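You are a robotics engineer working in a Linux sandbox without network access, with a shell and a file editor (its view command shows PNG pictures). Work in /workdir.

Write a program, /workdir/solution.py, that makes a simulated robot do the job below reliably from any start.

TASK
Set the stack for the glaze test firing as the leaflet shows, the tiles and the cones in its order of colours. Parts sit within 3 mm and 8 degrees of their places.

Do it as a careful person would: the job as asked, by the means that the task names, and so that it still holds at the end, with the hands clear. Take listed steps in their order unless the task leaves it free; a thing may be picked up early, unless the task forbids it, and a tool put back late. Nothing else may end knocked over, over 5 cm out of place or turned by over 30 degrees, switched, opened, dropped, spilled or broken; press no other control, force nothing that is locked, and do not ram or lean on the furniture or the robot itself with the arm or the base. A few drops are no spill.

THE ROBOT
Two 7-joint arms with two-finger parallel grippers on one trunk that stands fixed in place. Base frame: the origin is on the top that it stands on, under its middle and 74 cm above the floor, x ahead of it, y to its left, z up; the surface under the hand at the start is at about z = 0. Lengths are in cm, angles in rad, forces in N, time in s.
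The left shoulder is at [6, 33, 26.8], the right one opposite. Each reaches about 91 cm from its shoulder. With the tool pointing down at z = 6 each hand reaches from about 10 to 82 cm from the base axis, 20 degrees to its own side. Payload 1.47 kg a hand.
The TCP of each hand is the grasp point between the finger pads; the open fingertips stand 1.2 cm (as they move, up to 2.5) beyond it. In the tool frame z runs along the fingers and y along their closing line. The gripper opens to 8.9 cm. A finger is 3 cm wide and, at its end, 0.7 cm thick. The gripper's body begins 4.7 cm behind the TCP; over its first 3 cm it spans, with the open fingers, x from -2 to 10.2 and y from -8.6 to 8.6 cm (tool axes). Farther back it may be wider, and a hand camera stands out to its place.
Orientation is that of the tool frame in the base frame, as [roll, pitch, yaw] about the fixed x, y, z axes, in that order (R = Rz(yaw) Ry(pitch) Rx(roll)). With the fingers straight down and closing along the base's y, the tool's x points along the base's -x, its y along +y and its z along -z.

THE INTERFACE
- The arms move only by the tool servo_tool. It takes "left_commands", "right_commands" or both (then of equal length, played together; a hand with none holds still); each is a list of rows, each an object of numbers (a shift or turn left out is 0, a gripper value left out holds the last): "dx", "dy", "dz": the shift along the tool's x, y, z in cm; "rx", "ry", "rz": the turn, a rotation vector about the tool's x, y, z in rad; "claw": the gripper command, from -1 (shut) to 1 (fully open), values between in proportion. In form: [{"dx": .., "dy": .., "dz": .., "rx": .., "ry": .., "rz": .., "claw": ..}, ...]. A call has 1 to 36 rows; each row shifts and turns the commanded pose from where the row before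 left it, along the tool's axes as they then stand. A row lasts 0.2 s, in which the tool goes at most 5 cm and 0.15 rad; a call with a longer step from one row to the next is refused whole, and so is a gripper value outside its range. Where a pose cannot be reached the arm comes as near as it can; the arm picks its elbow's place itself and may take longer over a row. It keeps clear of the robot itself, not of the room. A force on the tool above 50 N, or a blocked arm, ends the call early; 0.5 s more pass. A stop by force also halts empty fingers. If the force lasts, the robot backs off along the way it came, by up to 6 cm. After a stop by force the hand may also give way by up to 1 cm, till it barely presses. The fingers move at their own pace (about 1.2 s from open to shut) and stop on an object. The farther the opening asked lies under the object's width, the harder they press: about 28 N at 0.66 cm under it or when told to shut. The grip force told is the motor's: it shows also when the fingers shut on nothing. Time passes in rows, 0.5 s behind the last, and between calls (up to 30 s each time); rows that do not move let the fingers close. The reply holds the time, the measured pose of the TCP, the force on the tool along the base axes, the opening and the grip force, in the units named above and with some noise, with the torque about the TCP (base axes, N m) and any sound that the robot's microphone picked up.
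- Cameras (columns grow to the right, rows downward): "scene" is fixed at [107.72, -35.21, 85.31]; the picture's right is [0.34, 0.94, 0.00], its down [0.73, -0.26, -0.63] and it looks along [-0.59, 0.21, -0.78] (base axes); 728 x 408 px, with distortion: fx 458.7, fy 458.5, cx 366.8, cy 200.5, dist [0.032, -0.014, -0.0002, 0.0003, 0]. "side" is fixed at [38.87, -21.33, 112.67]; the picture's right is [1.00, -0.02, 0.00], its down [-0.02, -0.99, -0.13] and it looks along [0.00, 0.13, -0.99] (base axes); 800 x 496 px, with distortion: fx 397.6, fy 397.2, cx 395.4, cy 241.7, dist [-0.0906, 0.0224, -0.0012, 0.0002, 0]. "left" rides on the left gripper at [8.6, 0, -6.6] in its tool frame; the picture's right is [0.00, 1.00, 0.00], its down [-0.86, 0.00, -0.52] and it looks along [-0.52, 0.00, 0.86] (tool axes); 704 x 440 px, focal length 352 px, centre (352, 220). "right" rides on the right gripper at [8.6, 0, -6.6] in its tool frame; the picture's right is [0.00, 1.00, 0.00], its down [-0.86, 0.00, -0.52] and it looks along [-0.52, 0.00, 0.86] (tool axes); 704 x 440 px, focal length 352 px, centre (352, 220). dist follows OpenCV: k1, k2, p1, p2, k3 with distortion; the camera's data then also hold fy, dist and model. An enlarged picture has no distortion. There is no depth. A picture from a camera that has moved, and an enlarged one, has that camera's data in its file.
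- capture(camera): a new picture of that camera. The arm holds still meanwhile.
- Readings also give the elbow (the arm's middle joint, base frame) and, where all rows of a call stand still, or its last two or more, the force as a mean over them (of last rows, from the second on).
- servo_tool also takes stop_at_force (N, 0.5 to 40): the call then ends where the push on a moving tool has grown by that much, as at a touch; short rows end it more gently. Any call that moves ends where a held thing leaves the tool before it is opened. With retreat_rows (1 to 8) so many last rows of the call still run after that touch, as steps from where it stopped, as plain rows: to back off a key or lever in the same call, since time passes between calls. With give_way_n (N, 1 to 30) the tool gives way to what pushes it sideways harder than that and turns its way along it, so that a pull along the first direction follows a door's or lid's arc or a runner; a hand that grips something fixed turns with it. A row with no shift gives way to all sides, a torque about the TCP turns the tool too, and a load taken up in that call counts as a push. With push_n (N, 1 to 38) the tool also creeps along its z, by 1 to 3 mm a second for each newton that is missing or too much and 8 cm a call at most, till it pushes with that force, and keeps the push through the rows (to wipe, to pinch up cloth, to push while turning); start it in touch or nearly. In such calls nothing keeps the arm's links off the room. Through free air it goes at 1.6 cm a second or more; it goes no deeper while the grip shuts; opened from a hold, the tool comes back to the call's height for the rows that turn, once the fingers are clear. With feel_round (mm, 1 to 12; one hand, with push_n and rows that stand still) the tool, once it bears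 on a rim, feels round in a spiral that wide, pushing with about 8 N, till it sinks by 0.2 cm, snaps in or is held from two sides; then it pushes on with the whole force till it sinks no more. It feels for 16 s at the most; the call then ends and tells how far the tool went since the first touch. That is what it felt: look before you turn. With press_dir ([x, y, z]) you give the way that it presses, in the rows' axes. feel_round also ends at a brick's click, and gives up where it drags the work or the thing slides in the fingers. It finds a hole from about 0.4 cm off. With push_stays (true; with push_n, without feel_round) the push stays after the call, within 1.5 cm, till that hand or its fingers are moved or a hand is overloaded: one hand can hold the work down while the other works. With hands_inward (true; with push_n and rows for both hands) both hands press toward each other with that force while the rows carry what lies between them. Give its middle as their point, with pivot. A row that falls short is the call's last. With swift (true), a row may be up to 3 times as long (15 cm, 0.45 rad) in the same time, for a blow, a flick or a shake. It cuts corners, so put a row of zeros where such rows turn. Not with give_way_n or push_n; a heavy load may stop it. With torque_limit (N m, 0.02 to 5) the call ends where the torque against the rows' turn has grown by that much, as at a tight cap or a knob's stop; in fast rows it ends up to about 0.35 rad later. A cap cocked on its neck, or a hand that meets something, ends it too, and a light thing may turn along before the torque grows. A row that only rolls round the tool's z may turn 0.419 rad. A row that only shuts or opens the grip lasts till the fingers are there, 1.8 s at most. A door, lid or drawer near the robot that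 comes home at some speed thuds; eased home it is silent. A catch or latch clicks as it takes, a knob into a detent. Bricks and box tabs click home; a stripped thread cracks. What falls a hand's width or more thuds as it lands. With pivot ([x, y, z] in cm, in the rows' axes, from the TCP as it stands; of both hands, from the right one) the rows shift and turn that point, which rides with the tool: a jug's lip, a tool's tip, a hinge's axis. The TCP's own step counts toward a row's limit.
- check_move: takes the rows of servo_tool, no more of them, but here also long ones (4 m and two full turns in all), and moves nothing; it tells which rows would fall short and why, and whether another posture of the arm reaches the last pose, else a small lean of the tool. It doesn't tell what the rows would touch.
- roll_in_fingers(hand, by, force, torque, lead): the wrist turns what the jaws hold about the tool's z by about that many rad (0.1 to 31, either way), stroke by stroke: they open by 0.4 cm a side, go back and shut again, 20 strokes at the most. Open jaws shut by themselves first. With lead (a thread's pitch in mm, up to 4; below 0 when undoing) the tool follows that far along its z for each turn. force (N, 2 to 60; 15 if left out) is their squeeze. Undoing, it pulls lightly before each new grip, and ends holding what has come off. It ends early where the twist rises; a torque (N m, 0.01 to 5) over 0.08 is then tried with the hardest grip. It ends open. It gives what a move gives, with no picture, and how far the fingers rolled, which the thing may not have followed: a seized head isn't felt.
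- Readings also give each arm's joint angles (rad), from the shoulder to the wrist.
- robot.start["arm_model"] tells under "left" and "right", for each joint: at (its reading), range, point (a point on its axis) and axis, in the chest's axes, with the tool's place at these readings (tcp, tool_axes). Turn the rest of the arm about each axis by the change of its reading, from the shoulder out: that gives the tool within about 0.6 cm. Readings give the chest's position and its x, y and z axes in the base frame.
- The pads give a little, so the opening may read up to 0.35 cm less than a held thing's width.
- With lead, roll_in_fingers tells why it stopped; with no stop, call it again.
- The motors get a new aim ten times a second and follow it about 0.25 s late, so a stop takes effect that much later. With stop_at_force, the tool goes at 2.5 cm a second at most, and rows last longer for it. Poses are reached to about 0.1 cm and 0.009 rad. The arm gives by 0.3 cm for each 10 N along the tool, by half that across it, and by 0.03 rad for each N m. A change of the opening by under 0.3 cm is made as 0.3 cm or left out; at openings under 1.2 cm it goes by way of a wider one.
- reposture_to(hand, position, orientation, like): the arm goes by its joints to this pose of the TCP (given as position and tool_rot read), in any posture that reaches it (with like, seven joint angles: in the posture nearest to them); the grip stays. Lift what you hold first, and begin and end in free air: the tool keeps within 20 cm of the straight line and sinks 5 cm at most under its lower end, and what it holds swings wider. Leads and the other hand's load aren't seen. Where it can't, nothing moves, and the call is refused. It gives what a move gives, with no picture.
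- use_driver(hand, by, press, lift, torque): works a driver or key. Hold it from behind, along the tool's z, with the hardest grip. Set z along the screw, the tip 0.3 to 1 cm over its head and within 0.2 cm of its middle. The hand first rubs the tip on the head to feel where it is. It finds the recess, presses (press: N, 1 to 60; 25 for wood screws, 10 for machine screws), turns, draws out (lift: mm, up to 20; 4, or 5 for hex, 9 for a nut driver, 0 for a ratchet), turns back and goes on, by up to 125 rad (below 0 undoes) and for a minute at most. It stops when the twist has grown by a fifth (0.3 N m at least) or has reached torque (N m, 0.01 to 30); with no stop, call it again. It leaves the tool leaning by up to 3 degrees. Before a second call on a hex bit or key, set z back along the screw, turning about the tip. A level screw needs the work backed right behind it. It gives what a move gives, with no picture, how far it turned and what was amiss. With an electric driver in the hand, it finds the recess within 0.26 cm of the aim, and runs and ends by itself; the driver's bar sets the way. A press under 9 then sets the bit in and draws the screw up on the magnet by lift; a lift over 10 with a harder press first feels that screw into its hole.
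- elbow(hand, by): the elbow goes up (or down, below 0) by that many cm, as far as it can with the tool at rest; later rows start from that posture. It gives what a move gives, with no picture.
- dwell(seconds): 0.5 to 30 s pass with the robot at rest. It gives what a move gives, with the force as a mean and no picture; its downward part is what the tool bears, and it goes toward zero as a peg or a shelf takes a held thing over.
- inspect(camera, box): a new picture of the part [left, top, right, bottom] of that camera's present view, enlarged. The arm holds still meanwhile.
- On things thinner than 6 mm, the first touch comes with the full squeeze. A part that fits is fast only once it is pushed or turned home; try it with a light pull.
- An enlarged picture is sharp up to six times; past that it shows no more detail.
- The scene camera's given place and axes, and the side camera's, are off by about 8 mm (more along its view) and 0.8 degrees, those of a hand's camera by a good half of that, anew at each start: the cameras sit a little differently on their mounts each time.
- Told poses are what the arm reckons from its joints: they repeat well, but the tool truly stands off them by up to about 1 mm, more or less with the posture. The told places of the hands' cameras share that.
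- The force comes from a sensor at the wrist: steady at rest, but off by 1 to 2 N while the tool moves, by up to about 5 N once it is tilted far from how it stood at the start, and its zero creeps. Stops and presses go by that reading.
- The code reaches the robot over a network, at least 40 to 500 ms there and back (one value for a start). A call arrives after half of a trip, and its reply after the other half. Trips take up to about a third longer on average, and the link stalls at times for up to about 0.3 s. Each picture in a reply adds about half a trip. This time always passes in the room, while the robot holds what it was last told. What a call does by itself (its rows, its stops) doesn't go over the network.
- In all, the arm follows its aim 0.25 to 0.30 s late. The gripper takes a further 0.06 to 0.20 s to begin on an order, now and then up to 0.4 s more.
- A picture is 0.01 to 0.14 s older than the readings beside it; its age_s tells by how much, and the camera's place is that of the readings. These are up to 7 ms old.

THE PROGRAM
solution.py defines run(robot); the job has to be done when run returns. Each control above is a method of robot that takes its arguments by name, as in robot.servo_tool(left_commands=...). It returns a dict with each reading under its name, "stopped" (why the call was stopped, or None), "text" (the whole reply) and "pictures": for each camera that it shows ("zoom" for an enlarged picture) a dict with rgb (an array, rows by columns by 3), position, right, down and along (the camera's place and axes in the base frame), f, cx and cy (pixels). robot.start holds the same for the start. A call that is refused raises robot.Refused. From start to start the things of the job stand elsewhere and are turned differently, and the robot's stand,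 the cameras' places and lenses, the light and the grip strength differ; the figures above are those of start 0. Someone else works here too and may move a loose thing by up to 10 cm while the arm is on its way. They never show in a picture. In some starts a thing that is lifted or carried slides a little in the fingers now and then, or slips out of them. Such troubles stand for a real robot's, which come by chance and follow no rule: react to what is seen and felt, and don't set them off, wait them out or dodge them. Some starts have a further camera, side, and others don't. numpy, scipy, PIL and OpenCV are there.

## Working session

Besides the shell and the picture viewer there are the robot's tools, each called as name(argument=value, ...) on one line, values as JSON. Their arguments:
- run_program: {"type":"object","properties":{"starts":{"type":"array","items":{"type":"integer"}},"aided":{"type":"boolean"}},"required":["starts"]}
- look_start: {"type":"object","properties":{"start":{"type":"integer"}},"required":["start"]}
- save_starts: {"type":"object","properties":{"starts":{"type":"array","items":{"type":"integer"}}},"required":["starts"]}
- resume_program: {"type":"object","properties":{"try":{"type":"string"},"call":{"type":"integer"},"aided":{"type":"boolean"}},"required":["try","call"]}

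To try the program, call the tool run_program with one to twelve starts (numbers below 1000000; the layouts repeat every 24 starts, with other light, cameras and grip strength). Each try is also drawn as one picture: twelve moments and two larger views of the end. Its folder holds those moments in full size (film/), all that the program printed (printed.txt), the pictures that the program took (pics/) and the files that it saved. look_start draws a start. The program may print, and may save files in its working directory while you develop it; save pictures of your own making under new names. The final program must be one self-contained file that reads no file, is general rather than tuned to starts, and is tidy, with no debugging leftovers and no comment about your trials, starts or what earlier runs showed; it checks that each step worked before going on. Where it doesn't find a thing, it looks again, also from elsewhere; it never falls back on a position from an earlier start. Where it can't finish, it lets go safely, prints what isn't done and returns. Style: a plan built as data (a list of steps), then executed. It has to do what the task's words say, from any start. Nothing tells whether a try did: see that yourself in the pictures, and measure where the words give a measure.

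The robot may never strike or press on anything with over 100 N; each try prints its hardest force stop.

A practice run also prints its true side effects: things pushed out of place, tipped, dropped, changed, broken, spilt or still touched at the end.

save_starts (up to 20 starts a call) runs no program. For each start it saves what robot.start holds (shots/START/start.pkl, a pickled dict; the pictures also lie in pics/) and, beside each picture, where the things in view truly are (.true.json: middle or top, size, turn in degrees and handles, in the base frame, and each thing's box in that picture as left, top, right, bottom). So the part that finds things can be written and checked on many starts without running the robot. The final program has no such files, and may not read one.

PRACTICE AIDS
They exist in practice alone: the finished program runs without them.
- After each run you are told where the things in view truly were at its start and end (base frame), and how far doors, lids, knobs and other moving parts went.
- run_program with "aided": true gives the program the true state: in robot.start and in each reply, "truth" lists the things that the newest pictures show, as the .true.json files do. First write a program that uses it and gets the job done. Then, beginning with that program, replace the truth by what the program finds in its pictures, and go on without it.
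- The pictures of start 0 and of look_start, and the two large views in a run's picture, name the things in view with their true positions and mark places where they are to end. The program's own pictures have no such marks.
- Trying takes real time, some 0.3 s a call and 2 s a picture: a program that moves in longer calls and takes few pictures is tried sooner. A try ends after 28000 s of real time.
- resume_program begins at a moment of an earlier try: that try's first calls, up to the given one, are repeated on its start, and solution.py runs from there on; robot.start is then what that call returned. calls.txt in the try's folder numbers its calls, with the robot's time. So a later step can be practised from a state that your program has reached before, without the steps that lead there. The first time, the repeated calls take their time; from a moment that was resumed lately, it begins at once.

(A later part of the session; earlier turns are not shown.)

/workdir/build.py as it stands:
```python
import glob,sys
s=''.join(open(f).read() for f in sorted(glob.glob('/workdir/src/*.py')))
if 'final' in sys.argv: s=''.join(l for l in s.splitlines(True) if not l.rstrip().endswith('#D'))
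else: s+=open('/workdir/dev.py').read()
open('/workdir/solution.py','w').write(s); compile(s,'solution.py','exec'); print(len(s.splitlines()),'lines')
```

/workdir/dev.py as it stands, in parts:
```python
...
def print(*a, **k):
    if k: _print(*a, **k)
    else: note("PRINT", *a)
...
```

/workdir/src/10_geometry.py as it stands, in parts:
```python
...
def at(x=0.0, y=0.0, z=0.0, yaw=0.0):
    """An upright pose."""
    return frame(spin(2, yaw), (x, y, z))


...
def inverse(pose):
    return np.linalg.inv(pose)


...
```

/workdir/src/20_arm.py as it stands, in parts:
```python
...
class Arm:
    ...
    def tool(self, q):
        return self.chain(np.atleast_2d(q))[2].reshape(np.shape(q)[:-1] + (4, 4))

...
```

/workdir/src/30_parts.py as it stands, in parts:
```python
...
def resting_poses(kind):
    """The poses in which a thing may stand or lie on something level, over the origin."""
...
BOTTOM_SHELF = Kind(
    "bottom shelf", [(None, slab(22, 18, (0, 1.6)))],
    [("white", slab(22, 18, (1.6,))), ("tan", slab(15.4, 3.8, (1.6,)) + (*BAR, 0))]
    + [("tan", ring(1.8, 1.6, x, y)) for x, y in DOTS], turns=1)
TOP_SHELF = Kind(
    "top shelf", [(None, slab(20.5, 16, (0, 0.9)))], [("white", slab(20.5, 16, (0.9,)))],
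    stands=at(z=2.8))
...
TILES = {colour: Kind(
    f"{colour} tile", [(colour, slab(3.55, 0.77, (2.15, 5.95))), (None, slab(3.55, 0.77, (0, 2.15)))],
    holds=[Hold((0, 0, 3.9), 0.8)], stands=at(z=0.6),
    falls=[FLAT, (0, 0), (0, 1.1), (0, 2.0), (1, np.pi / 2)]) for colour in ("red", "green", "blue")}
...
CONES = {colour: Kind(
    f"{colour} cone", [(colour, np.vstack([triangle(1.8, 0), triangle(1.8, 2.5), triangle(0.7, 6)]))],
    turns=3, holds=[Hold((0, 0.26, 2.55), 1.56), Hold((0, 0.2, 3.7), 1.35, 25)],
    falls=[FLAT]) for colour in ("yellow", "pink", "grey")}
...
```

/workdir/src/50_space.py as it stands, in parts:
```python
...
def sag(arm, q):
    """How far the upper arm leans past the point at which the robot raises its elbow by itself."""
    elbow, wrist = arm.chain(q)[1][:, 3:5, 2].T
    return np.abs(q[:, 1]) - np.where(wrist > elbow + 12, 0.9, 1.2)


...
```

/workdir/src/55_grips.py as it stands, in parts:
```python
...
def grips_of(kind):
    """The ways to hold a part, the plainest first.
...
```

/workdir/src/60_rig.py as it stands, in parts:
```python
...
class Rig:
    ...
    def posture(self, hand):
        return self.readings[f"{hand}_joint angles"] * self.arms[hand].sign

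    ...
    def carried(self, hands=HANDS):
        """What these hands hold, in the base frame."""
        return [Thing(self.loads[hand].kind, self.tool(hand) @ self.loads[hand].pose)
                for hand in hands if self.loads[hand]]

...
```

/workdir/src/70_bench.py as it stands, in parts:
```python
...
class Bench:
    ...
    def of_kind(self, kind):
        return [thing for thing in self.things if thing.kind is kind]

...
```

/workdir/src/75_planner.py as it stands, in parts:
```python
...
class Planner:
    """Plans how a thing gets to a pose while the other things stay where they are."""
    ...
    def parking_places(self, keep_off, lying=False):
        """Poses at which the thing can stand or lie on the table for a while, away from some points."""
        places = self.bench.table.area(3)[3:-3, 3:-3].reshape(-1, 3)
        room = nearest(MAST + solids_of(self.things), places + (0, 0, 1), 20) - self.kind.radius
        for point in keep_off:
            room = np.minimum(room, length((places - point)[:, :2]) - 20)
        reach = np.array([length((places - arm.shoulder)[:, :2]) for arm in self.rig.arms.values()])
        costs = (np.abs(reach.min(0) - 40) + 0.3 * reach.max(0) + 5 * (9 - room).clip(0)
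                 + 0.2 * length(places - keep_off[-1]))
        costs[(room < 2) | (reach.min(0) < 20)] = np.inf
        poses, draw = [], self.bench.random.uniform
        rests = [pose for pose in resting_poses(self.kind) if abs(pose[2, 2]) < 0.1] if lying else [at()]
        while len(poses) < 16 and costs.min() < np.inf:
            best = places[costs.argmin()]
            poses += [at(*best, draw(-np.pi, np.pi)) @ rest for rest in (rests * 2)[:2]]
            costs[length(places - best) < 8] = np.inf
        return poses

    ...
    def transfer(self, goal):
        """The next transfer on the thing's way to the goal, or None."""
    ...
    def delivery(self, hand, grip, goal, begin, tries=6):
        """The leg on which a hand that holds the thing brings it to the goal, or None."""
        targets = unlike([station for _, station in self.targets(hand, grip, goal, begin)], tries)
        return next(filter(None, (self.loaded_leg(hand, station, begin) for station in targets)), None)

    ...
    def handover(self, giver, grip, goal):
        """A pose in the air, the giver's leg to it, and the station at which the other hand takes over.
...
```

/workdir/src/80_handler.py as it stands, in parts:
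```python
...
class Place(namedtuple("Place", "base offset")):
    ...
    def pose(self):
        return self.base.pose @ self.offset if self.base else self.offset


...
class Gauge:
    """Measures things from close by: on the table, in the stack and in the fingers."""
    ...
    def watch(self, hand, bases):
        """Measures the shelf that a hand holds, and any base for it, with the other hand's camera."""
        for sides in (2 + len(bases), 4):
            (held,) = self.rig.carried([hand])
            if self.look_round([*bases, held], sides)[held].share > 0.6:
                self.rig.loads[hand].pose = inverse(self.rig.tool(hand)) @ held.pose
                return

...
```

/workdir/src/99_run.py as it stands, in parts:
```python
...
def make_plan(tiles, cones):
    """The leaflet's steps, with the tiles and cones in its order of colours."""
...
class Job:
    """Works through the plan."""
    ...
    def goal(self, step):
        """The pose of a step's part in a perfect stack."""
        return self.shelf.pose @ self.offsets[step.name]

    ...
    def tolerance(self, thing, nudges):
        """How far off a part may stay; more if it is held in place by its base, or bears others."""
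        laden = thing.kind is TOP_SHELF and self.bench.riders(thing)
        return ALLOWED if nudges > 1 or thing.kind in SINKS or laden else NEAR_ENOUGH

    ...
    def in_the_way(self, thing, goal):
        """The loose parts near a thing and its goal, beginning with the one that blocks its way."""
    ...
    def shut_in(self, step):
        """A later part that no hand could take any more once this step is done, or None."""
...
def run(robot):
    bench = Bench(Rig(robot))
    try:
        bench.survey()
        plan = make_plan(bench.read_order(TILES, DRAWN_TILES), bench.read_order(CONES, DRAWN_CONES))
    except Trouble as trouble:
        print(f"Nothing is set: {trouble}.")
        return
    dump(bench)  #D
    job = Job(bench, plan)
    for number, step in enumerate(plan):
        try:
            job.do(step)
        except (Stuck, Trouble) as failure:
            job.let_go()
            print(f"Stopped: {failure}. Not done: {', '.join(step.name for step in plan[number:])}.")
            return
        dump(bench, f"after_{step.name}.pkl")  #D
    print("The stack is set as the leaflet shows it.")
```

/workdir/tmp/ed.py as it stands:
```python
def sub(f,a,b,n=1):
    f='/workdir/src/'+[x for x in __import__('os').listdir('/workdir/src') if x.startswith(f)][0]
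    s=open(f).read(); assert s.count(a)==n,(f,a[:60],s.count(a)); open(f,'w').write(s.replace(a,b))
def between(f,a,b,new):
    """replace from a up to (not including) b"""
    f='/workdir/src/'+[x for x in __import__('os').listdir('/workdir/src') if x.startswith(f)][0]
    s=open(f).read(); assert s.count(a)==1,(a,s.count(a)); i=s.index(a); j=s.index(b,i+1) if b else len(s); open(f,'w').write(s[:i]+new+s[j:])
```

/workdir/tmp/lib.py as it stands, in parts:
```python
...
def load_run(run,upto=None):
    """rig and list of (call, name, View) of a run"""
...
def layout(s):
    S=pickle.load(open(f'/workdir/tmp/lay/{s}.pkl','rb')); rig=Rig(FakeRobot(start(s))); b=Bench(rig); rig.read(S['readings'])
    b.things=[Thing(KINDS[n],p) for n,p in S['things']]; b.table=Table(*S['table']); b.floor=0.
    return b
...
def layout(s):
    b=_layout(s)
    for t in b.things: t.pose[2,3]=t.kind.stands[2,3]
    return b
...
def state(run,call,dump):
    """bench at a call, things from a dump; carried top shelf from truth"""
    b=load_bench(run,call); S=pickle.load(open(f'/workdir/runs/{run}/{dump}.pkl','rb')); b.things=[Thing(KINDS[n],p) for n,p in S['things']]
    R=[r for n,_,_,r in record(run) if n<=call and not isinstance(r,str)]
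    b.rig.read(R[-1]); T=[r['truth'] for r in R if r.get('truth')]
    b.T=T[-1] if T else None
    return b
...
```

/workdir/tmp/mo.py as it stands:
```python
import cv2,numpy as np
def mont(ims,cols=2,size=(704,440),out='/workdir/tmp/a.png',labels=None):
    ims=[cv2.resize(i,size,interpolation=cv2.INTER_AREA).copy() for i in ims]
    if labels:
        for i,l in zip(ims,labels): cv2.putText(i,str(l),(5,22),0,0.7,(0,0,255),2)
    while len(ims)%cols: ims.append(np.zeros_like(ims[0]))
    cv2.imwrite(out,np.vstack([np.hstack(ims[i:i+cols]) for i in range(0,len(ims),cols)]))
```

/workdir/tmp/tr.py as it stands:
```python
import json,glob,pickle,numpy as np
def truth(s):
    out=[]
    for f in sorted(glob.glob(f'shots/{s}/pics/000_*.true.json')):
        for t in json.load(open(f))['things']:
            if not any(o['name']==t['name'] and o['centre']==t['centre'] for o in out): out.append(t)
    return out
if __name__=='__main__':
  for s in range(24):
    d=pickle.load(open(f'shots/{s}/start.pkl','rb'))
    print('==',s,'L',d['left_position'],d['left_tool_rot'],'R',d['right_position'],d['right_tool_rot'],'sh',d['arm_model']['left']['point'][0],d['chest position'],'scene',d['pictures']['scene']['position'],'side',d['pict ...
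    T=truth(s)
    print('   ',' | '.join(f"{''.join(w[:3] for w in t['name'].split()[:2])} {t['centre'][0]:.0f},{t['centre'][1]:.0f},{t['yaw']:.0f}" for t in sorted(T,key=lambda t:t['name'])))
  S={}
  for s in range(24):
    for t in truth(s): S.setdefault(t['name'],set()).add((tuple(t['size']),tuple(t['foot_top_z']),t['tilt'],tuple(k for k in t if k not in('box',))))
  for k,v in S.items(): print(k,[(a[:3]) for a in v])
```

```bash
cd /workdir/tmp && python - <<'E'
from ed import *
sub('75','''        rests = [pose for pose in resting_poses(self.kind) if abs(pose[2, 2]) < 0.1] if lying else [at()]
''','''        rests = [r for r in resting_poses(self.kind) if abs(r[2, 2]) < 0.1] if lying else [at()]
''')
sub('99','except (Stuck, Trouble) as failure:','except Exception as failure:')
E
cd /workdir; python build.py
cd tmp; cat t42.py; cat t27.py; cat par.sh
```

```text
2781 lines
# plan every step on layouts
from lib import *
for s in map(int,sys.argv[1:]):
    b=layout(s);done=[];row=[];t0=time.time()
    for k,goal in plan(b):
        th=min([t for t in b.of_kind(k) if t not in done],key=lambda t:length(t.middle-goal[:3,3]));done.append(th)
        if k is not TOP_SHELF:
            p=Planner(b,th);r=p.reachable();o=p.options(th.pose,goal)
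            row.append(k.name[:3]+('' if r else '!')+':'+(f'{o[0].cost:.0f}' if o else '--'))
        th.pose=goal
    print(s,' '.join(row),f'{time.time()-t0:.0f}s',flush=True)
from lib import *
import lib,re
lib.note=lambda *a: LOG.append(a)
def errs(things,s):
    err=[]
    for t in truth(s%24):
        k,P=true_pose(t);c=[x.pose for x in things if x.kind is k]
        if not c: err.append((99,k.name,0));continue
        e=min(length((p@at(yaw=a)@at(y=.26*(k.turns==3)))[:2,3]-P[:2,3]) for p in c for a in (0,2.094,4.189))
        ya=0 if not k.turns else abs(np.degrees(wrap(yaw_of(c[0])-yaw_of(P),2*np.pi/k.turns)))
        err.append((round(e,2),k.name,round(ya,1)))
    return err
for run in sys.argv[1:]:
    LOG=[];s=int(run.split('start')[1]);t0=time.time()
    L=open(f'/workdir/runs/{run}/log.txt').read()
    n=int(re.search(r'\[(\d+) [^\]]*\] add leaflet',L)[1])
    rig,vs=load_run(run,n); b=Bench(rig); b.views=[v for _,_,v in vs]; b.measure_table()
    b.add(LEAFLET);b.add(BOTTOM_SHELF)
    out=[(t.kind.name[:4],round(t.score,2)) for t in b.things]+[e for e in errs(b.things,s) if e[1]=='bottom shelf']
    if 'calibrated' in L:
        b=load_bench(run); b.things=b.things[:2]
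        for k in LOOSE_KINDS: b.add(k)
        e=errs(b.things,s); out+=[len(b.things),sorted(e)[-2:],max(x[2] for x in e),sorted((round(t.score,2),t.kind.name) for t in b.things[2:])[:2]]
        fa=[(sorted(x[2] for x in l[2])[::-1][KINDS[l[1]].count],l[1]) for l in LOG if l[0]=='   ' and len(l[2])>KINDS[l[1]].count]
        out+=['false',sorted(fa)[-2:]]
    print(s,*out,round(time.time()-t0),flush=True)
par () 
{ 
    ( python $1 0 1 2 3 4 5 6 7 8 9 10 11 > tmp/o1.txt 2>&1 & python $1 12 13 14 15 16 17 18 19 20 21 23 > tmp/o2.txt 2>&1;
    wait );
    cat tmp/o1.txt tmp/o2.txt
}
```

```bash
cd /workdir/tmp && cat > t72.py <<'E'
# smoke: look_round/find_shelf/watch with recorded views, handover planning, shut_in
from lib import *
run='026_start69'
b=state(run,345,'after_check of the lower level'); rig,vs=load_run(run,345)
views=[v for v,(n,_,_) in zip(b.views,vs) if 331<n<=345]
top=b.of_kind(TOP_SHELF)[0]; b.things.remove(top); B=b.of_kind(BOTTOM_SHELF)[0]
top.pose=inverse(b.rig.tool('right'))@B.pose@at(z=10.4); b.rig.loads['right']=top
it=iter(views*3); b.look_at=lambda *a,**k: next(it)
g=Gauge(b); g.watch('right',[B]); print(b.rig.carried(['right'])[0].middle)
it=iter(views*3); g.watch('right',[]); print(b.rig.carried(['right'])[0].middle)
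b.look_at=lambda *a,**k: None
g.watch('right',[]); print('no views ok')
p=Planner(b,top); grip=grips_of(TOP_SHELF)[0]._replace(tool=inverse(top.pose)); t=time.time()
print('delivery',bool(p.delivery('right',grip,B.pose@at(z=9.4),b.rig.posture('right'))),time.time()-t)
r=p.handover('right',grip,B.pose@at(z=9.4)); print('handover',r[0][:3,3],time.time()-t)
b=layout(13); j=Job(b,make_plan(list(TILES.values()),list(CONES.values())))
for n in ('setter','top shelf'): s=j.shut_in(j.steps[n]); print(n,s and s.kind.name)
print(j.tolerance(j.parts['top shelf'],0),[t.kind.name for t in j.in_the_way(j.parts['setter'],j.goal(j.steps['setter']))])
c=b.of_kind(CONES['pink'])[0]; c.pose=at(*c.pose[:2,3])@at(-8,0)@resting_poses(c.kind)[1]; t=Planner(b,c).transfer(j.goal(j.steps['pink cone'])); print(t and t.goal[:3,3])
E
python t72.py & python t27.py 026_start64; wait
```

```text
  refit bottom shelf 0.56 1111 [-0.06  0.05] 
  round 3 [('bot', 0.9, 688), ('top', 0.97, 503)]  
[40.52  -1.599 10.808]
  round 2 [('top', 0.98, 315)]  
[40.537 -1.617 10.802]
  round 0 [('top', 0.0, 0)]  
  round 0 [('top', 0.0, 0)]  
no views ok
delivery False 0.05330181121826172
handover [61.288 13.366 31.959] 13.215481996536255
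setter None
top shelf None
0.16 ['extension', 'green tile', 'blue tile', 'plaque']
NoneTraceback (most recent call last):
  File "/workdir/tmp/t27.py", line 23, in <module>
    e=errs(b.things,s); out+=[len(b.things),sorted(e)[-2:],max(x[2] for x in e),sorted((round(t.score,2),t.kind.name) for t in b.things[2:])[:2]]
                                                           ~~~^^^^^^^^^^^^^^^^^
ValueError: max() iterable argument is empty
```

```bash
cd /workdir/tmp && cat tr.py; ls ../shots/16 ../shots/15; cat > t73.py <<'E'
from lib import *
for s in (13,2,5):
    b=layout(s); j=Job(b,make_plan(list(TILES.values()),list(CONES.values())))
    c=b.of_kind(CONES['pink'])[0]; p=Planner(b,c).parking_places([j.shelf.middle],True)
    c.pose=p[0]; t0=time.time(); t=Planner(b,c).transfer(j.goal(j.steps['pink cone'])); print(s,c.pose[:3,3],t and t.goal[:3,3],time.time()-t0)
E
python t73.py & python t27.py 026_start63; wait
```

```text
import json,glob,pickle,numpy as np
def truth(s):
    out=[]
    for f in sorted(glob.glob(f'shots/{s}/pics/000_*.true.json')):
        for t in json.load(open(f))['things']:
            if not any(o['name']==t['name'] and o['centre']==t['centre'] for o in out): out.append(t)
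    return out
if __name__=='__main__':
  for s in range(24):
    d=pickle.load(open(f'shots/{s}/start.pkl','rb'))
    print('==',s,'L',d['left_position'],d['left_tool_rot'],'R',d['right_position'],d['right_tool_rot'],'sh',d['arm_model']['left']['point'][0],d['chest position'],'scene',d['pictures']['scene']['position'],'side',d['pictures']['side']['position'])
    T=truth(s)
    print('   ',' | '.join(f"{''.join(w[:3] for w in t['name'].split()[:2])} {t['centre'][0]:.0f},{t['centre'][1]:.0f},{t['yaw']:.0f}" for t in sorted(T,key=lambda t:t['name'])))
  S={}
  for s in range(24):
    for t in truth(s): S.setdefault(t['name'],set()).add((tuple(t['size']),tuple(t['foot_top_z']),t['tilt'],tuple(k for k in t if k not in('box',))))
  for k,v in S.items(): print(k,[(a[:3]) for a in v])
../shots/15:
pics
start.pkl

../shots/16:
pics
start.pkl
13 [ 43.725 -26.044   0.52 ] [22.133 17.264  2.42 ] 4.36082911491394
2 [ 38.725 -51.044   0.52 ] [44.603 18.515  2.42 ] 4.525503873825073
5 [35.725 58.956  0.52 ] [38. 57.  0.] 4.8579816818237305Traceback (most recent call last):
  File "/workdir/tmp/t27.py", line 23, in <module>
    e=errs(b.things,s); out+=[len(b.things),sorted(e)[-2:],max(x[2] for x in e),sorted((round(t.score,2),t.kind.name) for t in b.things[2:])[:2]]
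                                                           ~~~^^^^^^^^^^^^^^^^^
ValueError: max() iterable argument is empty
```

```bash
cd /workdir && python tmp/t27.py 026_start63 && python build.py
```

```text
63 ('leaf', 0.99) ('bott', 0.91) (0.3, 'bottom shelf', 0.9) 12 [(99, 'red tile', 0), (99, 'setter', 0)] 1.2 [(0.68, 'extension'), (0.77, 'prop')] false [(0.98, 'leaflet')] 145
2781 lines
```

run_program(starts=[69,61,62,95,91,75,74,79,86,89,90,80], aided=true)

```text
start 69: the program ran to its end; ended at 881 s after 477 calls; force stops 0; side effects: none; picture: runs/027_start69/film.png
truly, at the start (base frame, cm): marked bottom shelf middle [40.0, 0.5, 0.8], turned 0.0 degrees; spigot prop middle [39.5, -14.4, 3.0], turned 48.0 degrees; prop extension middle [14.8, -4.1, 1.4], turned 153.0 degrees; spigot prop middle [30.5, -25.0, 3.0], turned 52.0 degrees; prop extension middle [-3.9, -11.1, 1.4], turned 76.0 degrees; spigot prop middle [24.8, -0.7, 3.0], turned 13.0 degrees; prop extension middle [4.2, -8.4, 1.4], turned 138.0 degrees; slotted tile setter middle [2.3, -19.8, 1.0], turned 8.0 degrees; blue trial tile middle [14.2, 10.9, 3.6], turned 8.0 degrees; green trial tile middle [20.0, 11.7, 3.6], turned 8.0 degrees; red trial tile middle [8.5, 10.0, 3.6], turned 8.0 degrees; thin top shelf middle [67.8, 7.6, 3.3], turned -17.0 degrees; cone plaque middle [47.1, -27.2, 0.8], turned -75.0 degrees; yellow witness cone middle [34.9, -12.1, 3.0], turned -2.0 degrees; pink witness cone middle [49.7, 15.5, 3.0], turned 80.0 degrees; grey witness cone middle [82.6, 5.0, 3.0], turned -16.0 degrees
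truly, at the end (base frame, cm): marked bottom shelf middle [40.0, 0.5, 0.8], turned 0.0 degrees; spigot prop middle [31.7, -5.6, 4.6], turned 63.0 degrees; prop extension middle [40.1, 6.7, 8.0], turned 152.0 degrees; spigot prop middle [48.4, -5.7, 4.6], turned 81.0 degrees; prop extension middle [48.5, -5.7, 8.0], turned -14.0 degrees; spigot prop middle [40.1, 6.7, 4.6], turned -18.0 degrees; prop extension middle [31.7, -5.6, 8.0], turned 78.0 degrees; slotted tile setter middle [40.0, 0.3, 2.6], turned 0.0 degrees; blue trial tile middle [35.2, 0.3, 5.2], turned 0.0 degrees; green trial tile middle [40.1, 0.3, 5.2], turned 0.0 degrees; red trial tile middle [45.0, 0.3, 5.2], turned 0.0 degrees; thin top shelf middle [40.0, 0.6, 9.9], turned 180.0 degrees; cone plaque middle [38.0, -3.1, 11.1], turned 0.0 degrees; yellow witness cone middle [34.8, -3.0, 13.9], turned 0.0 degrees; pink witness cone middle [38.0, -3.0, 13.9], turned 0.0 degrees; grey witness cone middle [41.2, -3.1, 13.9], turned 0.0 degrees
sim 881 real 1793 cpu 127 calls 477

start 61: the program ran to its end; ended at 862 s after 472 calls; force stops 0; side effects: none; picture: runs/027_start61/film.png
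truly, at the start (base frame, cm): marked bottom shelf middle [45.9, 3.8, 0.8], turned 90.0 degrees; spigot prop middle [55.7, -18.6, 3.0], turned 21.0 degrees; prop extension middle [21.3, 6.0, 1.4], turned 44.0 degrees; spigot prop middle [29.9, -18.1, 3.0], turned -158.0 degrees; prop extension middle [3.8, -7.6, 1.4], turned -103.0 degrees; spigot prop middle [13.1, -10.6, 3.0], turned 24.0 degrees; prop extension middle [19.9, -4.0, 1.4], turned -162.0 degrees; slotted tile setter middle [30.0, 11.7, 1.0], turned 77.0 degrees; blue trial tile middle [15.1, 16.3, 3.6], turned 0.0 degrees; green trial tile middle [20.9, 16.3, 3.6], turned 0.0 degrees; red trial tile middle [9.3, 16.3, 3.6], turned 0.0 degrees; thin top shelf middle [68.0, 5.7, 3.3], turned -6.0 degrees; cone plaque middle [42.2, -14.0, 0.8], turned 9.0 degrees; yellow witness cone middle [66.4, -25.2, 3.0], turned 68.0 degrees; pink witness cone middle [63.3, -19.9, 3.0], turned 81.0 degrees; grey witness cone middle [84.0, 3.5, 3.0], turned 14.0 degrees
truly, at the end (base frame, cm): marked bottom shelf middle [45.9, 3.8, 0.8], turned 90.0 degrees; spigot prop middle [52.2, -4.4, 4.6], turned 37.0 degrees; prop extension middle [39.7, 3.9, 8.0], turned 14.0 degrees; spigot prop middle [39.7, 3.8, 4.6], turned -113.0 degrees; prop extension middle [51.9, 12.3, 8.0], turned -164.0 degrees; spigot prop middle [51.9, 12.2, 4.6], turned 99.0 degrees; prop extension middle [52.1, -4.4, 8.0], turned 153.0 degrees; slotted tile setter middle [46.0, 3.9, 2.6], turned 91.0 degrees; blue trial tile middle [46.2, -1.0, 5.2], turned 91.0 degrees; green trial tile middle [46.0, 3.8, 5.2], turned 91.0 degrees; red trial tile middle [46.0, 8.8, 5.2], turned 91.0 degrees; thin top shelf middle [45.9, 3.9, 9.9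], turned 91.0 degrees; cone plaque middle [49.4, 1.9, 11.1], turned 91.0 degrees; yellow witness cone middle [49.4, -1.3, 13.9], turned 90.0 degrees; pink witness cone middle [49.5, 1.8, 13.9], turned 91.0 degrees; grey witness cone middle [49.8, 5.4, 13.9], turned -29.0 degrees
sim 862 real 1786 cpu 119 calls 472

start 62: the program ran to its end; ended at 791 s after 452 calls; force stops 0; side effects: none; picture: runs/027_start62/film.png
truly, at the start (base frame, cm): marked bottom shelf middle [57.7, -7.7, 0.8], turned -77.0 degrees; spigot prop middle [41.4, -11.3, 3.0], turned 109.0 degrees; prop extension middle [51.5, 15.7, 1.4], turned -152.0 degrees; spigot prop middle [30.1, 6.2, 3.0], turned 90.0 degrees; prop extension middle [35.2, 22.1, 1.4], turned -67.0 degrees; spigot prop middle [21.3, -9.7, 3.0], turned -119.0 degrees; prop extension middle [26.9, -0.5, 1.4], turned 74.0 degrees; slotted tile setter middle [19.7, 22.7, 1.0], turned 106.0 degrees; blue trial tile middle [35.5, 14.5, 3.6], turned 0.0 degrees; green trial tile middle [41.3, 14.5, 3.6], turned 0.0 degrees; red trial tile middle [29.7, 14.5, 3.6], turned 0.0 degrees; thin top shelf middle [88.9, 7.9, 3.3], turned -5.0 degrees; cone plaque middle [61.3, 16.0, 0.8], turned 143.0 degrees; yellow witness cone middle [86.1, -19.4, 3.0], turned 56.0 degrees; pink witness cone middle [71.3, -21.2, 3.0], turned -90.0 degrees; grey witness cone middle [72.3, 5.4, 3.0], turned -118.0 degrees
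truly, at the end (base frame, cm): marked bottom shelf middle [57.7, -7.7, 0.8], turned -77.0 degrees; spigot prop middle [63.7, -6.4, 4.6], turned 138.0 degrees; prop extension middle [63.7, -6.4, 8.0], turned 176.0 degrees; spigot prop middle [49.9, -1.0, 4.6], turned 72.0 degrees; prop extension middle [53.3, -17.1, 8.0], turned -55.0 degrees; spigot prop middle [53.4, -17.2, 4.6], turned -47.0 degrees; slotted tile setter middle [57.5, -7.8, 2.6], turned 102.0 degrees; blue trial tile middle [56.5, -3.0, 5.2], turned -78.0 degrees; green trial tile middle [57.5, -7.9, 5.2], turned -78.0 degrees; red trial tile middle [58.5, -12.7, 5.2], turned -78.0 degrees; thin top shelf middle [57.7, -7.7, 9.9], turned -78.0 degrees; cone plaque middle [53.7, -6.5, 11.1], turned -77.0 degrees; yellow witness cone middle [52.6, -3.3, 13.9], turned 42.0 degrees; pink witness cone middle [53.7, -6.5, 13.9], turned -76.0 degrees; grey witness cone middle [54.1, -10.0, 13.9], turned 163.0 degrees; trial cup middle [61.0, -9.0, 13.0], turned 4.0 degrees
sim 791 real 1619 cpu 108 calls 451

start 95: the program ran to its end; ended at 1022 s after 550 calls; force stops 0; side effects: none; picture: runs/027_start95/film.png
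truly, at the start (base frame, cm): marked bottom shelf middle [37.2, -21.0, 0.8], turned -46.0 degrees; spigot prop middle [19.0, -26.7, 3.0], turned 70.0 degrees; prop extension middle [9.1, -6.8, 1.4], turned -41.0 degrees; spigot prop middle [2.8, 12.5, 3.0], turned 108.0 degrees; prop extension middle [2.0, -12.0, 1.4], turned -118.0 degrees; spigot prop middle [15.6, -15.9, 3.0], turned -58.0 degrees; prop extension middle [29.8, 18.7, 1.4], turned 156.0 degrees; slotted tile setter middle [19.1, -6.4, 1.0], turned -42.0 degrees; blue trial tile middle [22.8, 0.9, 3.6], turned -57.0 degrees; green trial tile middle [25.9, -4.0, 3.6], turned -57.0 degrees; red trial tile middle [19.7, 5.8, 3.6], turned -57.0 degrees; thin top shelf middle [60.6, -35.3, 3.3], turned -43.0 degrees; cone plaque middle [72.1, -48.0, 0.8], turned 36.0 degrees; yellow witness cone middle [40.7, -39.6, 3.0], turned -75.0 degrees; pink witness cone middle [33.1, -34.7, 3.0], turned -46.0 degrees; grey witness cone middle [42.3, -55.7, 3.0], turned 29.0 degrees
truly, at the end (base frame, cm): marked bottom shelf middle [37.2, -21.0, 0.8], turned -46.0 degrees; spigot prop middle [41.6, -16.7, 4.6], turned 37.0 degrees; prop extension middle [41.7, -16.8, 8.0], turned -27.0 degrees; spigot prop middle [38.6, -31.2, 4.6], turned -163.0 degrees; prop extension middle [38.6, -31.2, 8.0], turned 50.0 degrees; blue trial tile middle [33.7, -17.7, 5.2], turned -45.0 degrees; green trial tile middle [37.1, -21.1, 5.2], turned 134.0 degrees; red trial tile middle [40.6, -24.7, 5.2], turned -46.0 degrees; thin top shelf middle [37.2, -20.9, 9.9], turned -46.0 degrees; cone plaque middle [33.3, -22.0, 11.1], turned -45.0 degrees; yellow witness cone middle [31.1, -19.8, 13.9], turned -45.0 degrees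; pink witness cone middle [33.1, -22.4, 13.9], turned -165.0 degrees; grey witness cone middle [35.1, -24.4, 13.9], turned 75.0 degrees; trial cup middle [40.7, -20.2, 13.0], turned -24.0 degrees; wooden cone holder middle [55.2, -50.9, 0.9], turned -45.0 degrees; leaflet middle [55.6, 9.3, 13.3], turned -41.0 degrees
sim 1022 real 2125 cpu 190 calls 547

start 91: the program ran to its end; ended at 897 s after 456 calls; force stops 0; side effects: none; picture: runs/027_start91/film.png
truly, at the start (base frame, cm): marked bottom shelf middle [49.2, 7.3, 0.8], turned 0.0 degrees; spigot prop middle [30.9, 0.6, 3.0], turned 104.0 degrees; prop extension middle [17.1, -2.8, 1.4], turned -8.0 degrees; spigot prop middle [22.3, 31.7, 3.0], turned -6.0 degrees; prop extension middle [2.7, -11.4, 1.4], turned 179.0 degrees; spigot prop middle [17.5, -8.0, 3.0], turned 79.0 degrees; prop extension middle [28.2, 22.9, 1.4], turned 76.0 degrees; slotted tile setter middle [17.0, 5.5, 1.0], turned 162.0 degrees; blue trial tile middle [24.5, 15.3, 3.6], turned -1.0 degrees; green trial tile middle [30.3, 15.2, 3.6], turned -1.0 degrees; red trial tile middle [18.7, 15.5, 3.6], turned -1.0 degrees; thin top shelf middle [79.1, 7.1, 3.3], turned -17.0 degrees; cone plaque middle [64.4, -25.0, 0.8], turned -57.0 degrees; yellow witness cone middle [64.6, -3.8, 3.0], turned -92.0 degrees; pink witness cone middle [53.3, -19.1, 3.0], turned -173.0 degrees; grey witness cone middle [68.8, -12.8, 3.0], turned 81.0 degrees
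truly, at the end (base frame, cm): marked bottom shelf middle [49.2, 7.3, 0.8], turned 0.0 degrees; spigot prop middle [49.2, 13.5, 4.6], turned 59.0 degrees; prop extension middle [41.0, 1.2, 8.0], turned -52.0 degrees; spigot prop middle [57.4, 1.0, 4.6], turned -21.0 degrees; prop extension middle [57.4, 1.1, 8.0], turned 28.0 degrees; spigot prop middle [41.0, 1.2, 4.6], turned 64.0 degrees; prop extension middle [49.2, 13.5, 8.0], turned 61.0 degrees; slotted tile setter middle [49.2, 7.1, 2.6], turned -180.0 degrees; blue trial tile middle [44.3, 7.1, 5.2], turned 0.0 degrees; green trial tile middle [49.3, 7.1, 5.2], turned 0.0 degrees; red trial tile middle [54.1, 7.1, 5.2], turned 0.0 degrees; thin top shelf middle [49.3, 7.2, 9.9], turned 180.0 degrees; cone plaque middle [47.3, 3.7, 11.1], turned 1.0 degrees; yellow witness cone middle [44.3, 3.3, 13.9], turned -119.0 degrees; pink witness cone middle [47.5, 3.3, 13.9], turned -120.0 degrees; grey witness cone middle [50.3, 3.3, 13.9], turned 121.0 degrees
sim 897 real 1858 cpu 138 calls 452

start 75: the program ran to its end; ended at 891 s after 424 calls; force stops 0; side effects: none; picture: runs/027_start75/film.png
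truly, at the start (base frame, cm): marked bottom shelf middle [25.1, -1.3, 0.8], turned 164.0 degrees; spigot prop middle [52.4, 26.0, 3.0], turned -30.0 degrees; prop extension middle [44.3, -3.0, 1.4], turned 97.0 degrees; spigot prop middle [6.1, 7.8, 3.0], turned 16.0 degrees; prop extension middle [30.2, 40.2, 1.4], turned 104.0 degrees; spigot prop middle [39.6, 41.7, 3.0], turned 35.0 degrees; prop extension middle [43.1, 7.0, 1.4], turned 174.0 degrees; slotted tile setter middle [36.0, 24.6, 1.0], turned -94.0 degrees; blue trial tile middle [42.9, 21.3, 3.6], turned -92.0 degrees; green trial tile middle [42.7, 15.5, 3.6], turned -92.0 degrees; red trial tile middle [43.1, 27.1, 3.6], turned -92.0 degrees; thin top shelf middle [39.8, -28.1, 3.3], turned -87.0 degrees; cone plaque middle [16.2, -23.1, 0.8], turned -5.0 degrees; yellow witness cone middle [22.2, -28.1, 3.0], turned 99.0 degrees; pink witness cone middle [16.1, -48.6, 3.0], turned -92.0 degrees; grey witness cone middle [24.1, -16.4, 3.0], turned -31.0 degrees
truly, at the end (base frame, cm): marked bottom shelf middle [25.1, -1.3, 0.8], turned 164.0 degrees; spigot prop middle [34.8, 2.4, 4.6], turned -91.0 degrees; prop extension middle [23.4, -7.2, 8.0], turned 81.0 degrees; spigot prop middle [23.4, -7.2, 4.6], turned 87.0 degrees; prop extension middle [18.8, 7.0, 8.0], turned 103.0 degrees; spigot prop middle [18.9, 7.0, 4.6], turned -39.0 degrees; prop extension middle [34.8, 2.4, 8.0], turned -180.0 degrees; slotted tile setter middle [25.0, -1.1, 2.6], turned -17.0 degrees; blue trial tile middle [29.7, -2.5, 5.2], turned -17.0 degrees; green trial tile middle [25.0, -1.1, 5.2], turned -17.0 degrees; red trial tile middle [20.3, 0.3, 5.2], turned 163.0 degrees; thin top shelf middle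 [25.0, -1.3, 9.9], turned -16.0 degrees; cone plaque middle [27.9, 1.6, 11.1], turned 164.0 degrees; yellow witness cone middle [31.0, 1.2, 13.9], turned 44.0 degrees; pink witness cone middle [28.2, 1.9, 13.9], turned -75.0 degrees; grey witness cone middle [25.1, 2.9, 13.9], turned -76.0 degrees
sim 891 real 1732 cpu 118 calls 424

start 74: the program ran to its end; ended at 966 s after 530 calls; force stops 0; side effects: none; picture: runs/027_start74/film.png
truly, at the start (base frame, cm): marked bottom shelf middle [26.9, 2.2, 0.8], turned -6.0 degrees; spigot prop middle [13.6, 22.5, 3.0], turned -160.0 degrees; prop extension middle [43.6, -4.2, 1.4], turned 50.0 degrees; spigot prop middle [53.4, 39.5, 3.0], turned -112.0 degrees; prop extension middle [13.7, 42.6, 1.4], turned -83.0 degrees; spigot prop middle [35.2, 36.0, 3.0], turned 149.0 degrees; prop extension middle [9.1, 12.8, 1.4], turned 74.0 degrees; slotted tile setter middle [35.1, 23.1, 1.0], turned -87.0 degrees; blue trial tile middle [43.5, 21.4, 3.6], turned -88.0 degrees; green trial tile middle [43.7, 15.6, 3.6], turned -88.0 degrees; red trial tile middle [43.3, 27.2, 3.6], turned -88.0 degrees; thin top shelf middle [37.0, -27.3, 3.3], turned -94.0 degrees; cone plaque middle [20.9, -15.0, 0.8], turned -47.0 degrees; yellow witness cone middle [6.6, -21.8, 3.0], turned -157.0 degrees; pink witness cone middle [29.9, -44.4, 3.0], turned -29.0 degrees; grey witness cone middle [17.0, -35.6, 3.0], turned 90.0 degrees
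truly, at the end (base frame, cm): marked bottom shelf middle [26.9, 2.2, 0.8], turned -6.0 degrees; spigot prop middle [27.5, 8.3, 4.6], turned -90.0 degrees; prop extension middle [18.1, -3.1, 8.0], turned -17.0 degrees; spigot prop middle [34.6, -4.9, 4.6], turned 169.0 degrees; prop extension middle [34.6, -4.9, 8.0], turned -42.0 degrees; spigot prop middle [18.1, -3.1, 4.6], turned 113.0 degrees; prop extension middle [27.5, 8.3, 8.0], turned 83.0 degrees; slotted tile setter middle [26.9, 2.0, 2.6], turned -6.0 degrees; blue trial tile middle [22.0, 2.5, 5.2], turned -6.0 degrees; green trial tile middle [26.9, 2.1, 5.2], turned 174.0 degrees; red trial tile middle [31.9, 1.5, 5.2], turned 174.0 degrees; thin top shelf middle [26.9, 2.3, 9.9], turned 174.0 degrees; cone plaque middle [24.6, -1.1, 11.1], turned -6.0 degrees; yellow witness cone middle [21.2, -1.2, 13.9], turned 115.0 degrees; pink witness cone middle [24.7, -1.2, 13.9], turned -5.0 degrees; grey witness cone middle [27.5, -1.8, 13.9], turned 114.0 degrees
sim 966 real 1961 cpu 165 calls 529

start 79: the program ran to its end; ended at 867 s after 418 calls; force stops 0; side effects: none; picture: runs/027_start79/film.png
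truly, at the start (base frame, cm): marked bottom shelf middle [24.3, 9.4, 0.8], turned 1.0 degrees; spigot prop middle [25.6, 24.6, 3.0], turned 12.0 degrees; prop extension middle [48.8, -3.2, 1.4], turned 90.0 degrees; spigot prop middle [48.8, 49.8, 3.0], turned 111.0 degrees; prop extension middle [24.8, 47.9, 1.4], turned -177.0 degrees; spigot prop middle [25.9, 34.6, 3.0], turned 89.0 degrees; prop extension middle [7.7, 22.4, 1.4], turned -35.0 degrees; slotted tile setter middle [36.5, 36.2, 1.0], turned 86.0 degrees; blue trial tile middle [44.5, 23.3, 3.6], turned -90.0 degrees; green trial tile middle [44.5, 17.5, 3.6], turned -90.0 degrees; red trial tile middle [44.4, 29.1, 3.6], turned -90.0 degrees; thin top shelf middle [38.6, -23.7, 3.3], turned -93.0 degrees; cone plaque middle [30.9, -42.6, 0.8], turned -87.0 degrees; yellow witness cone middle [31.8, -5.3, 3.0], turned 88.0 degrees; pink witness cone middle [27.4, -10.1, 3.0], turned 167.0 degrees; grey witness cone middle [7.4, -5.9, 3.0], turned -79.0 degrees
truly, at the end (base frame, cm): marked bottom shelf middle [24.3, 9.4, 0.8], turned 1.0 degrees; spigot prop middle [24.2, 15.5, 4.6], turned 14.0 degrees; prop extension middle [16.2, 3.0, 8.0], turned 136.0 degrees; spigot prop middle [32.7, 3.2, 4.6], turned 64.0 degrees; prop extension middle [32.8, 3.2, 8.0], turned -157.0 degrees; spigot prop middle [16.2, 3.0, 4.6], turned 105.0 degrees; prop extension middle [24.3, 15.5, 8.0], turned -34.0 degrees; slotted tile setter middle [24.3, 9.1, 2.6], turned 1.0 degrees; blue trial tile middle [19.4, 9.0, 5.2], turned -179.0 degrees; green trial tile middle [24.3, 9.1, 5.2], turned -179.0 degrees; red trial tile middle [29.2, 9.2, 5.2], turned -179.0 degrees; thin top shelf middle [24.4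, 9.4, 9.9], turned -179.0 degrees; cone plaque middle [22.5, 5.8, 11.1], turned 1.0 degrees; yellow witness cone middle [19.3, 5.8, 13.9], turned 1.0 degrees; pink witness cone middle [22.7, 5.5, 13.9], turned -119.0 degrees; grey witness cone middle [25.6, 5.8, 13.9], turned 1.0 degrees
sim 867 real 1682 cpu 120 calls 418

start 86: the program ran to its end; ended at 918 s after 453 calls; force stops 0; side effects: none; picture: runs/027_start86/film.png
truly, at the start (base frame, cm): marked bottom shelf middle [57.7, -7.7, 0.8], turned -77.0 degrees; spigot prop middle [41.4, -11.3, 3.0], turned 109.0 degrees; prop extension middle [51.5, 15.6, 1.4], turned -152.0 degrees; spigot prop middle [30.1, 6.2, 3.0], turned 90.0 degrees; prop extension middle [35.2, 22.1, 1.4], turned -67.0 degrees; spigot prop middle [21.3, -9.7, 3.0], turned -119.0 degrees; prop extension middle [26.9, -0.6, 1.4], turned 74.0 degrees; slotted tile setter middle [19.7, 22.7, 1.0], turned 106.0 degrees; blue trial tile middle [35.5, 14.5, 3.6], turned 0.0 degrees; green trial tile middle [41.3, 14.5, 3.6], turned 0.0 degrees; red trial tile middle [29.7, 14.5, 3.6], turned 0.0 degrees; thin top shelf middle [88.9, 7.9, 3.3], turned -5.0 degrees; cone plaque middle [61.3, 16.0, 0.8], turned 143.0 degrees; yellow witness cone middle [86.1, -19.4, 3.0], turned 56.0 degrees; pink witness cone middle [71.3, -21.2, 3.0], turned -90.0 degrees; grey witness cone middle [72.3, 5.4, 3.0], turned -118.0 degrees
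truly, at the end (base frame, cm): marked bottom shelf middle [57.7, -7.7, 0.8], turned -77.0 degrees; spigot prop middle [63.7, -6.5, 4.6], turned 122.0 degrees; prop extension middle [63.8, -6.5, 8.0], turned -169.0 degrees; spigot prop middle [50.0, -1.0, 4.6], turned 72.0 degrees; prop extension middle [53.5, -17.2, 8.0], turned -145.0 degrees; spigot prop middle [53.5, -17.2, 4.6], turned -46.0 degrees; prop extension middle [50.0, -1.1, 8.0], turned 41.0 degrees; slotted tile setter middle [57.6, -7.7, 2.6], turned 102.0 degrees; blue trial tile middle [56.5, -3.0, 5.2], turned -77.0 degrees; green trial tile middle [57.5, -7.7, 5.2], turned -78.0 degrees; red trial tile middle [58.7, -12.6, 5.2], turned -77.0 degrees; thin top shelf middle [57.8, -7.7, 9.9], turned -78.0 degrees; cone plaque middle [53.9, -6.6, 11.1], turned -78.0 degrees; yellow witness cone middle [52.8, -3.3, 13.9], turned 41.0 degrees; pink witness cone middle [53.8, -6.5, 13.9], turned -77.0 degrees; grey witness cone middle [54.2, -10.1, 13.9], turned 162.0 degrees
sim 918 real 1802 cpu 113 calls 452

start 89: the program ran to its end; ended at 773 s after 444 calls; force stops 0; side effects: none; picture: runs/027_start89/film.png
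truly, at the start (base frame, cm): marked bottom shelf middle [34.2, -3.4, 0.8], turned -175.0 degrees; spigot prop middle [15.6, -14.0, 3.0], turned -15.0 degrees; prop extension middle [51.3, 35.6, 1.4], turned 160.0 degrees; spigot prop middle [20.1, 19.7, 3.0], turned -105.0 degrees; prop extension middle [19.4, 11.5, 1.4], turned -112.0 degrees; spigot prop middle [26.6, 40.5, 3.0], turned -160.0 degrees; prop extension middle [31.3, 29.8, 1.4], turned 91.0 degrees; slotted tile setter middle [38.1, 20.3, 1.0], turned -77.0 degrees; blue trial tile middle [46.3, 17.9, 3.6], turned -86.0 degrees; green trial tile middle [46.7, 12.1, 3.6], turned -86.0 degrees; red trial tile middle [45.9, 23.7, 3.6], turned -86.0 degrees; thin top shelf middle [37.5, -31.5, 3.3], turned -90.0 degrees; cone plaque middle [32.8, -52.3, 0.8], turned -156.0 degrees; yellow witness cone middle [4.8, -17.1, 3.0], turned 105.0 degrees; pink witness cone middle [32.7, -16.6, 3.0], turned 106.0 degrees; grey witness cone middle [22.4, -21.5, 3.0], turned -174.0 degrees
truly, at the end (base frame, cm): marked bottom shelf middle [34.2, -3.4, 0.8], turned -175.0 degrees; spigot prop middle [34.8, -9.5, 4.6], turned -10.0 degrees; prop extension middle [25.3, 2.0, 8.0], turned 137.0 degrees; spigot prop middle [41.9, 3.7, 4.6], turned -130.0 degrees; prop extension middle [34.7, -9.5, 8.0], turned -167.0 degrees; spigot prop middle [25.4, 2.0, 4.6], turned -139.0 degrees; prop extension middle [41.9, 3.7, 8.0], turned 96.0 degrees; slotted tile setter middle [34.2, -3.1, 2.6], turned -174.0 degrees; blue trial tile middle [39.0, -2.6, 5.2], turned -174.0 degrees; green trial tile middle [34.2, -3.1, 5.2], turned -174.0 degrees; red trial tile middle [29.2, -3.6, 5.2], turned -175.0 degrees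; thin top shelf middle [34.2, -3.3, 9.9], turned -175.0 degrees; cone plaque middle [35.8, 0.4, 11.1], turned -175.0 degrees; yellow witness cone middle [39.1, 1.1, 13.9], turned -54.0 degrees; pink witness cone middle [35.7, 0.5, 13.9], turned -175.0 degrees; grey witness cone middle [32.5, 0.2, 13.9], turned -175.0 degrees
sim 773 real 1545 cpu 106 calls 444

start 90: the program ran to its end; ended at 954 s after 483 calls; force stops 0; side effects: none; picture: runs/027_start90/film.png
truly, at the start (base frame, cm): marked bottom shelf middle [52.8, 4.2, 0.8], turned 4.0 degrees; spigot prop middle [34.8, -19.4, 3.0], turned 56.0 degrees; prop extension middle [9.3, 9.8, 1.4], turned -153.0 degrees; spigot prop middle [7.7, -8.4, 3.0], turned -153.0 degrees; prop extension middle [19.1, -4.0, 1.4], turned -46.0 degrees; spigot prop middle [25.2, 25.1, 3.0], turned 56.0 degrees; prop extension middle [16.1, -16.9, 1.4], turned 13.0 degrees; slotted tile setter middle [26.0, 4.7, 1.0], turned 18.0 degrees; blue trial tile middle [26.4, 13.6, 3.6], turned -7.0 degrees; green trial tile middle [32.2, 12.8, 3.6], turned -7.0 degrees; red trial tile middle [20.7, 14.3, 3.6], turned -7.0 degrees; thin top shelf middle [77.5, 9.1, 3.3], turned -4.0 degrees; cone plaque middle [67.6, -18.8, 0.8], turned -46.0 degrees; yellow witness cone middle [71.5, -30.0, 3.0], turned -175.0 degrees; pink witness cone middle [88.4, -14.0, 3.0], turned 161.0 degrees; grey witness cone middle [72.6, -7.5, 3.0], turned 35.0 degrees
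truly, at the end (base frame, cm): marked bottom shelf middle [52.8, 4.2, 0.8], turned 4.0 degrees; spigot prop middle [45.0, -2.7, 4.6], turned 91.0 degrees; prop extension middle [61.8, -1.3, 8.0], turned 146.0 degrees; spigot prop middle [61.7, -1.3, 4.6], turned -27.0 degrees; prop extension middle [52.5, 10.4, 8.0], turned -57.0 degrees; spigot prop middle [52.5, 10.4, 4.6], turned 15.0 degrees; prop extension middle [45.0, -2.7, 8.0], turned 64.0 degrees; slotted tile setter middle [52.8, 4.1, 2.6], turned 5.0 degrees; blue trial tile middle [48.0, 3.7, 5.2], turned 4.0 degrees; green trial tile middle [52.8, 4.1, 5.2], turned 5.0 degrees; red trial tile middle [57.7, 4.5, 5.2], turned 5.0 degrees; thin top shelf middle [52.9, 4.3, 9.9], turned 4.0 degrees; cone plaque middle [51.2, 0.6, 11.1], turned 5.0 degrees; yellow witness cone middle [48.3, -0.1, 13.9], turned -115.0 degrees; pink witness cone middle [51.5, 0.2, 13.9], turned -115.0 degrees; grey witness cone middle [54.5, 0.8, 13.9], turned 5.0 degrees
sim 954 real 1818 cpu 131 calls 483

start 80: the program ran to its end; ended at 1000 s after 548 calls; force stops 0; side effects: none; picture: runs/027_start80/film.png
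truly, at the start (base frame, cm): marked bottom shelf middle [57.1, -3.7, 0.8], turned 74.0 degrees; spigot prop middle [40.6, -19.4, 3.0], turned 19.0 degrees; prop extension middle [36.0, 0.6, 1.4], turned -72.0 degrees; spigot prop middle [25.5, 2.1, 3.0], turned -98.0 degrees; prop extension middle [31.7, 9.1, 1.4], turned -30.0 degrees; spigot prop middle [35.1, 21.4, 3.0], turned -87.0 degrees; prop extension middle [28.9, -21.2, 1.4], turned -28.0 degrees; slotted tile setter middle [29.8, -7.5, 1.0], turned 25.0 degrees; blue trial tile middle [32.7, 15.2, 3.6], turned 2.0 degrees; green trial tile middle [38.5, 15.4, 3.6], turned 2.0 degrees; red trial tile middle [26.9, 15.1, 3.6], turned 2.0 degrees; thin top shelf middle [85.2, 5.2, 3.3], turned 4.0 degrees; cone plaque middle [73.9, -22.3, 0.8], turned -104.0 degrees; yellow witness cone middle [76.2, 17.0, 3.0], turned -77.0 degrees; pink witness cone middle [93.7, -26.1, 3.0], turned 169.0 degrees; grey witness cone middle [85.7, -22.8, 3.0], turned 89.0 degrees
truly, at the end (base frame, cm): marked bottom shelf middle [57.1, -3.7, 0.8], turned 74.0 degrees; spigot prop middle [51.2, -2.0, 4.6], turned 33.0 degrees; prop extension middle [51.2, -2.0, 8.0], turned -74.0 degrees; spigot prop middle [60.8, -13.5, 4.6], turned -175.0 degrees; prop extension middle [65.3, 2.6, 8.0], turned -61.0 degrees; spigot prop middle [65.3, 2.6, 4.6], turned -134.0 degrees; prop extension middle [60.8, -13.5, 8.0], turned 21.0 degrees; slotted tile setter middle [57.3, -3.7, 2.6], turned 73.0 degrees; blue trial tile middle [55.9, -8.4, 5.2], turned -107.0 degrees; green trial tile middle [57.3, -3.7, 5.2], turned -107.0 degrees; red trial tile middle [58.8, 1.0, 5.2], turned 73.0 degrees; thin top shelf middle [57.2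, -3.7, 9.9], turned 74.0 degrees; cone plaque middle [60.0, -6.6, 11.1], turned 73.0 degrees; yellow witness cone middle [59.4, -10.0, 13.9], turned -167.0 degrees; pink witness cone middle [60.3, -7.0, 13.9], turned -167.0 degrees; grey witness cone middle [61.3, -3.9, 13.9], turned -167.0 degrees
sim 1000 real 2023 cpu 134 calls 548
```

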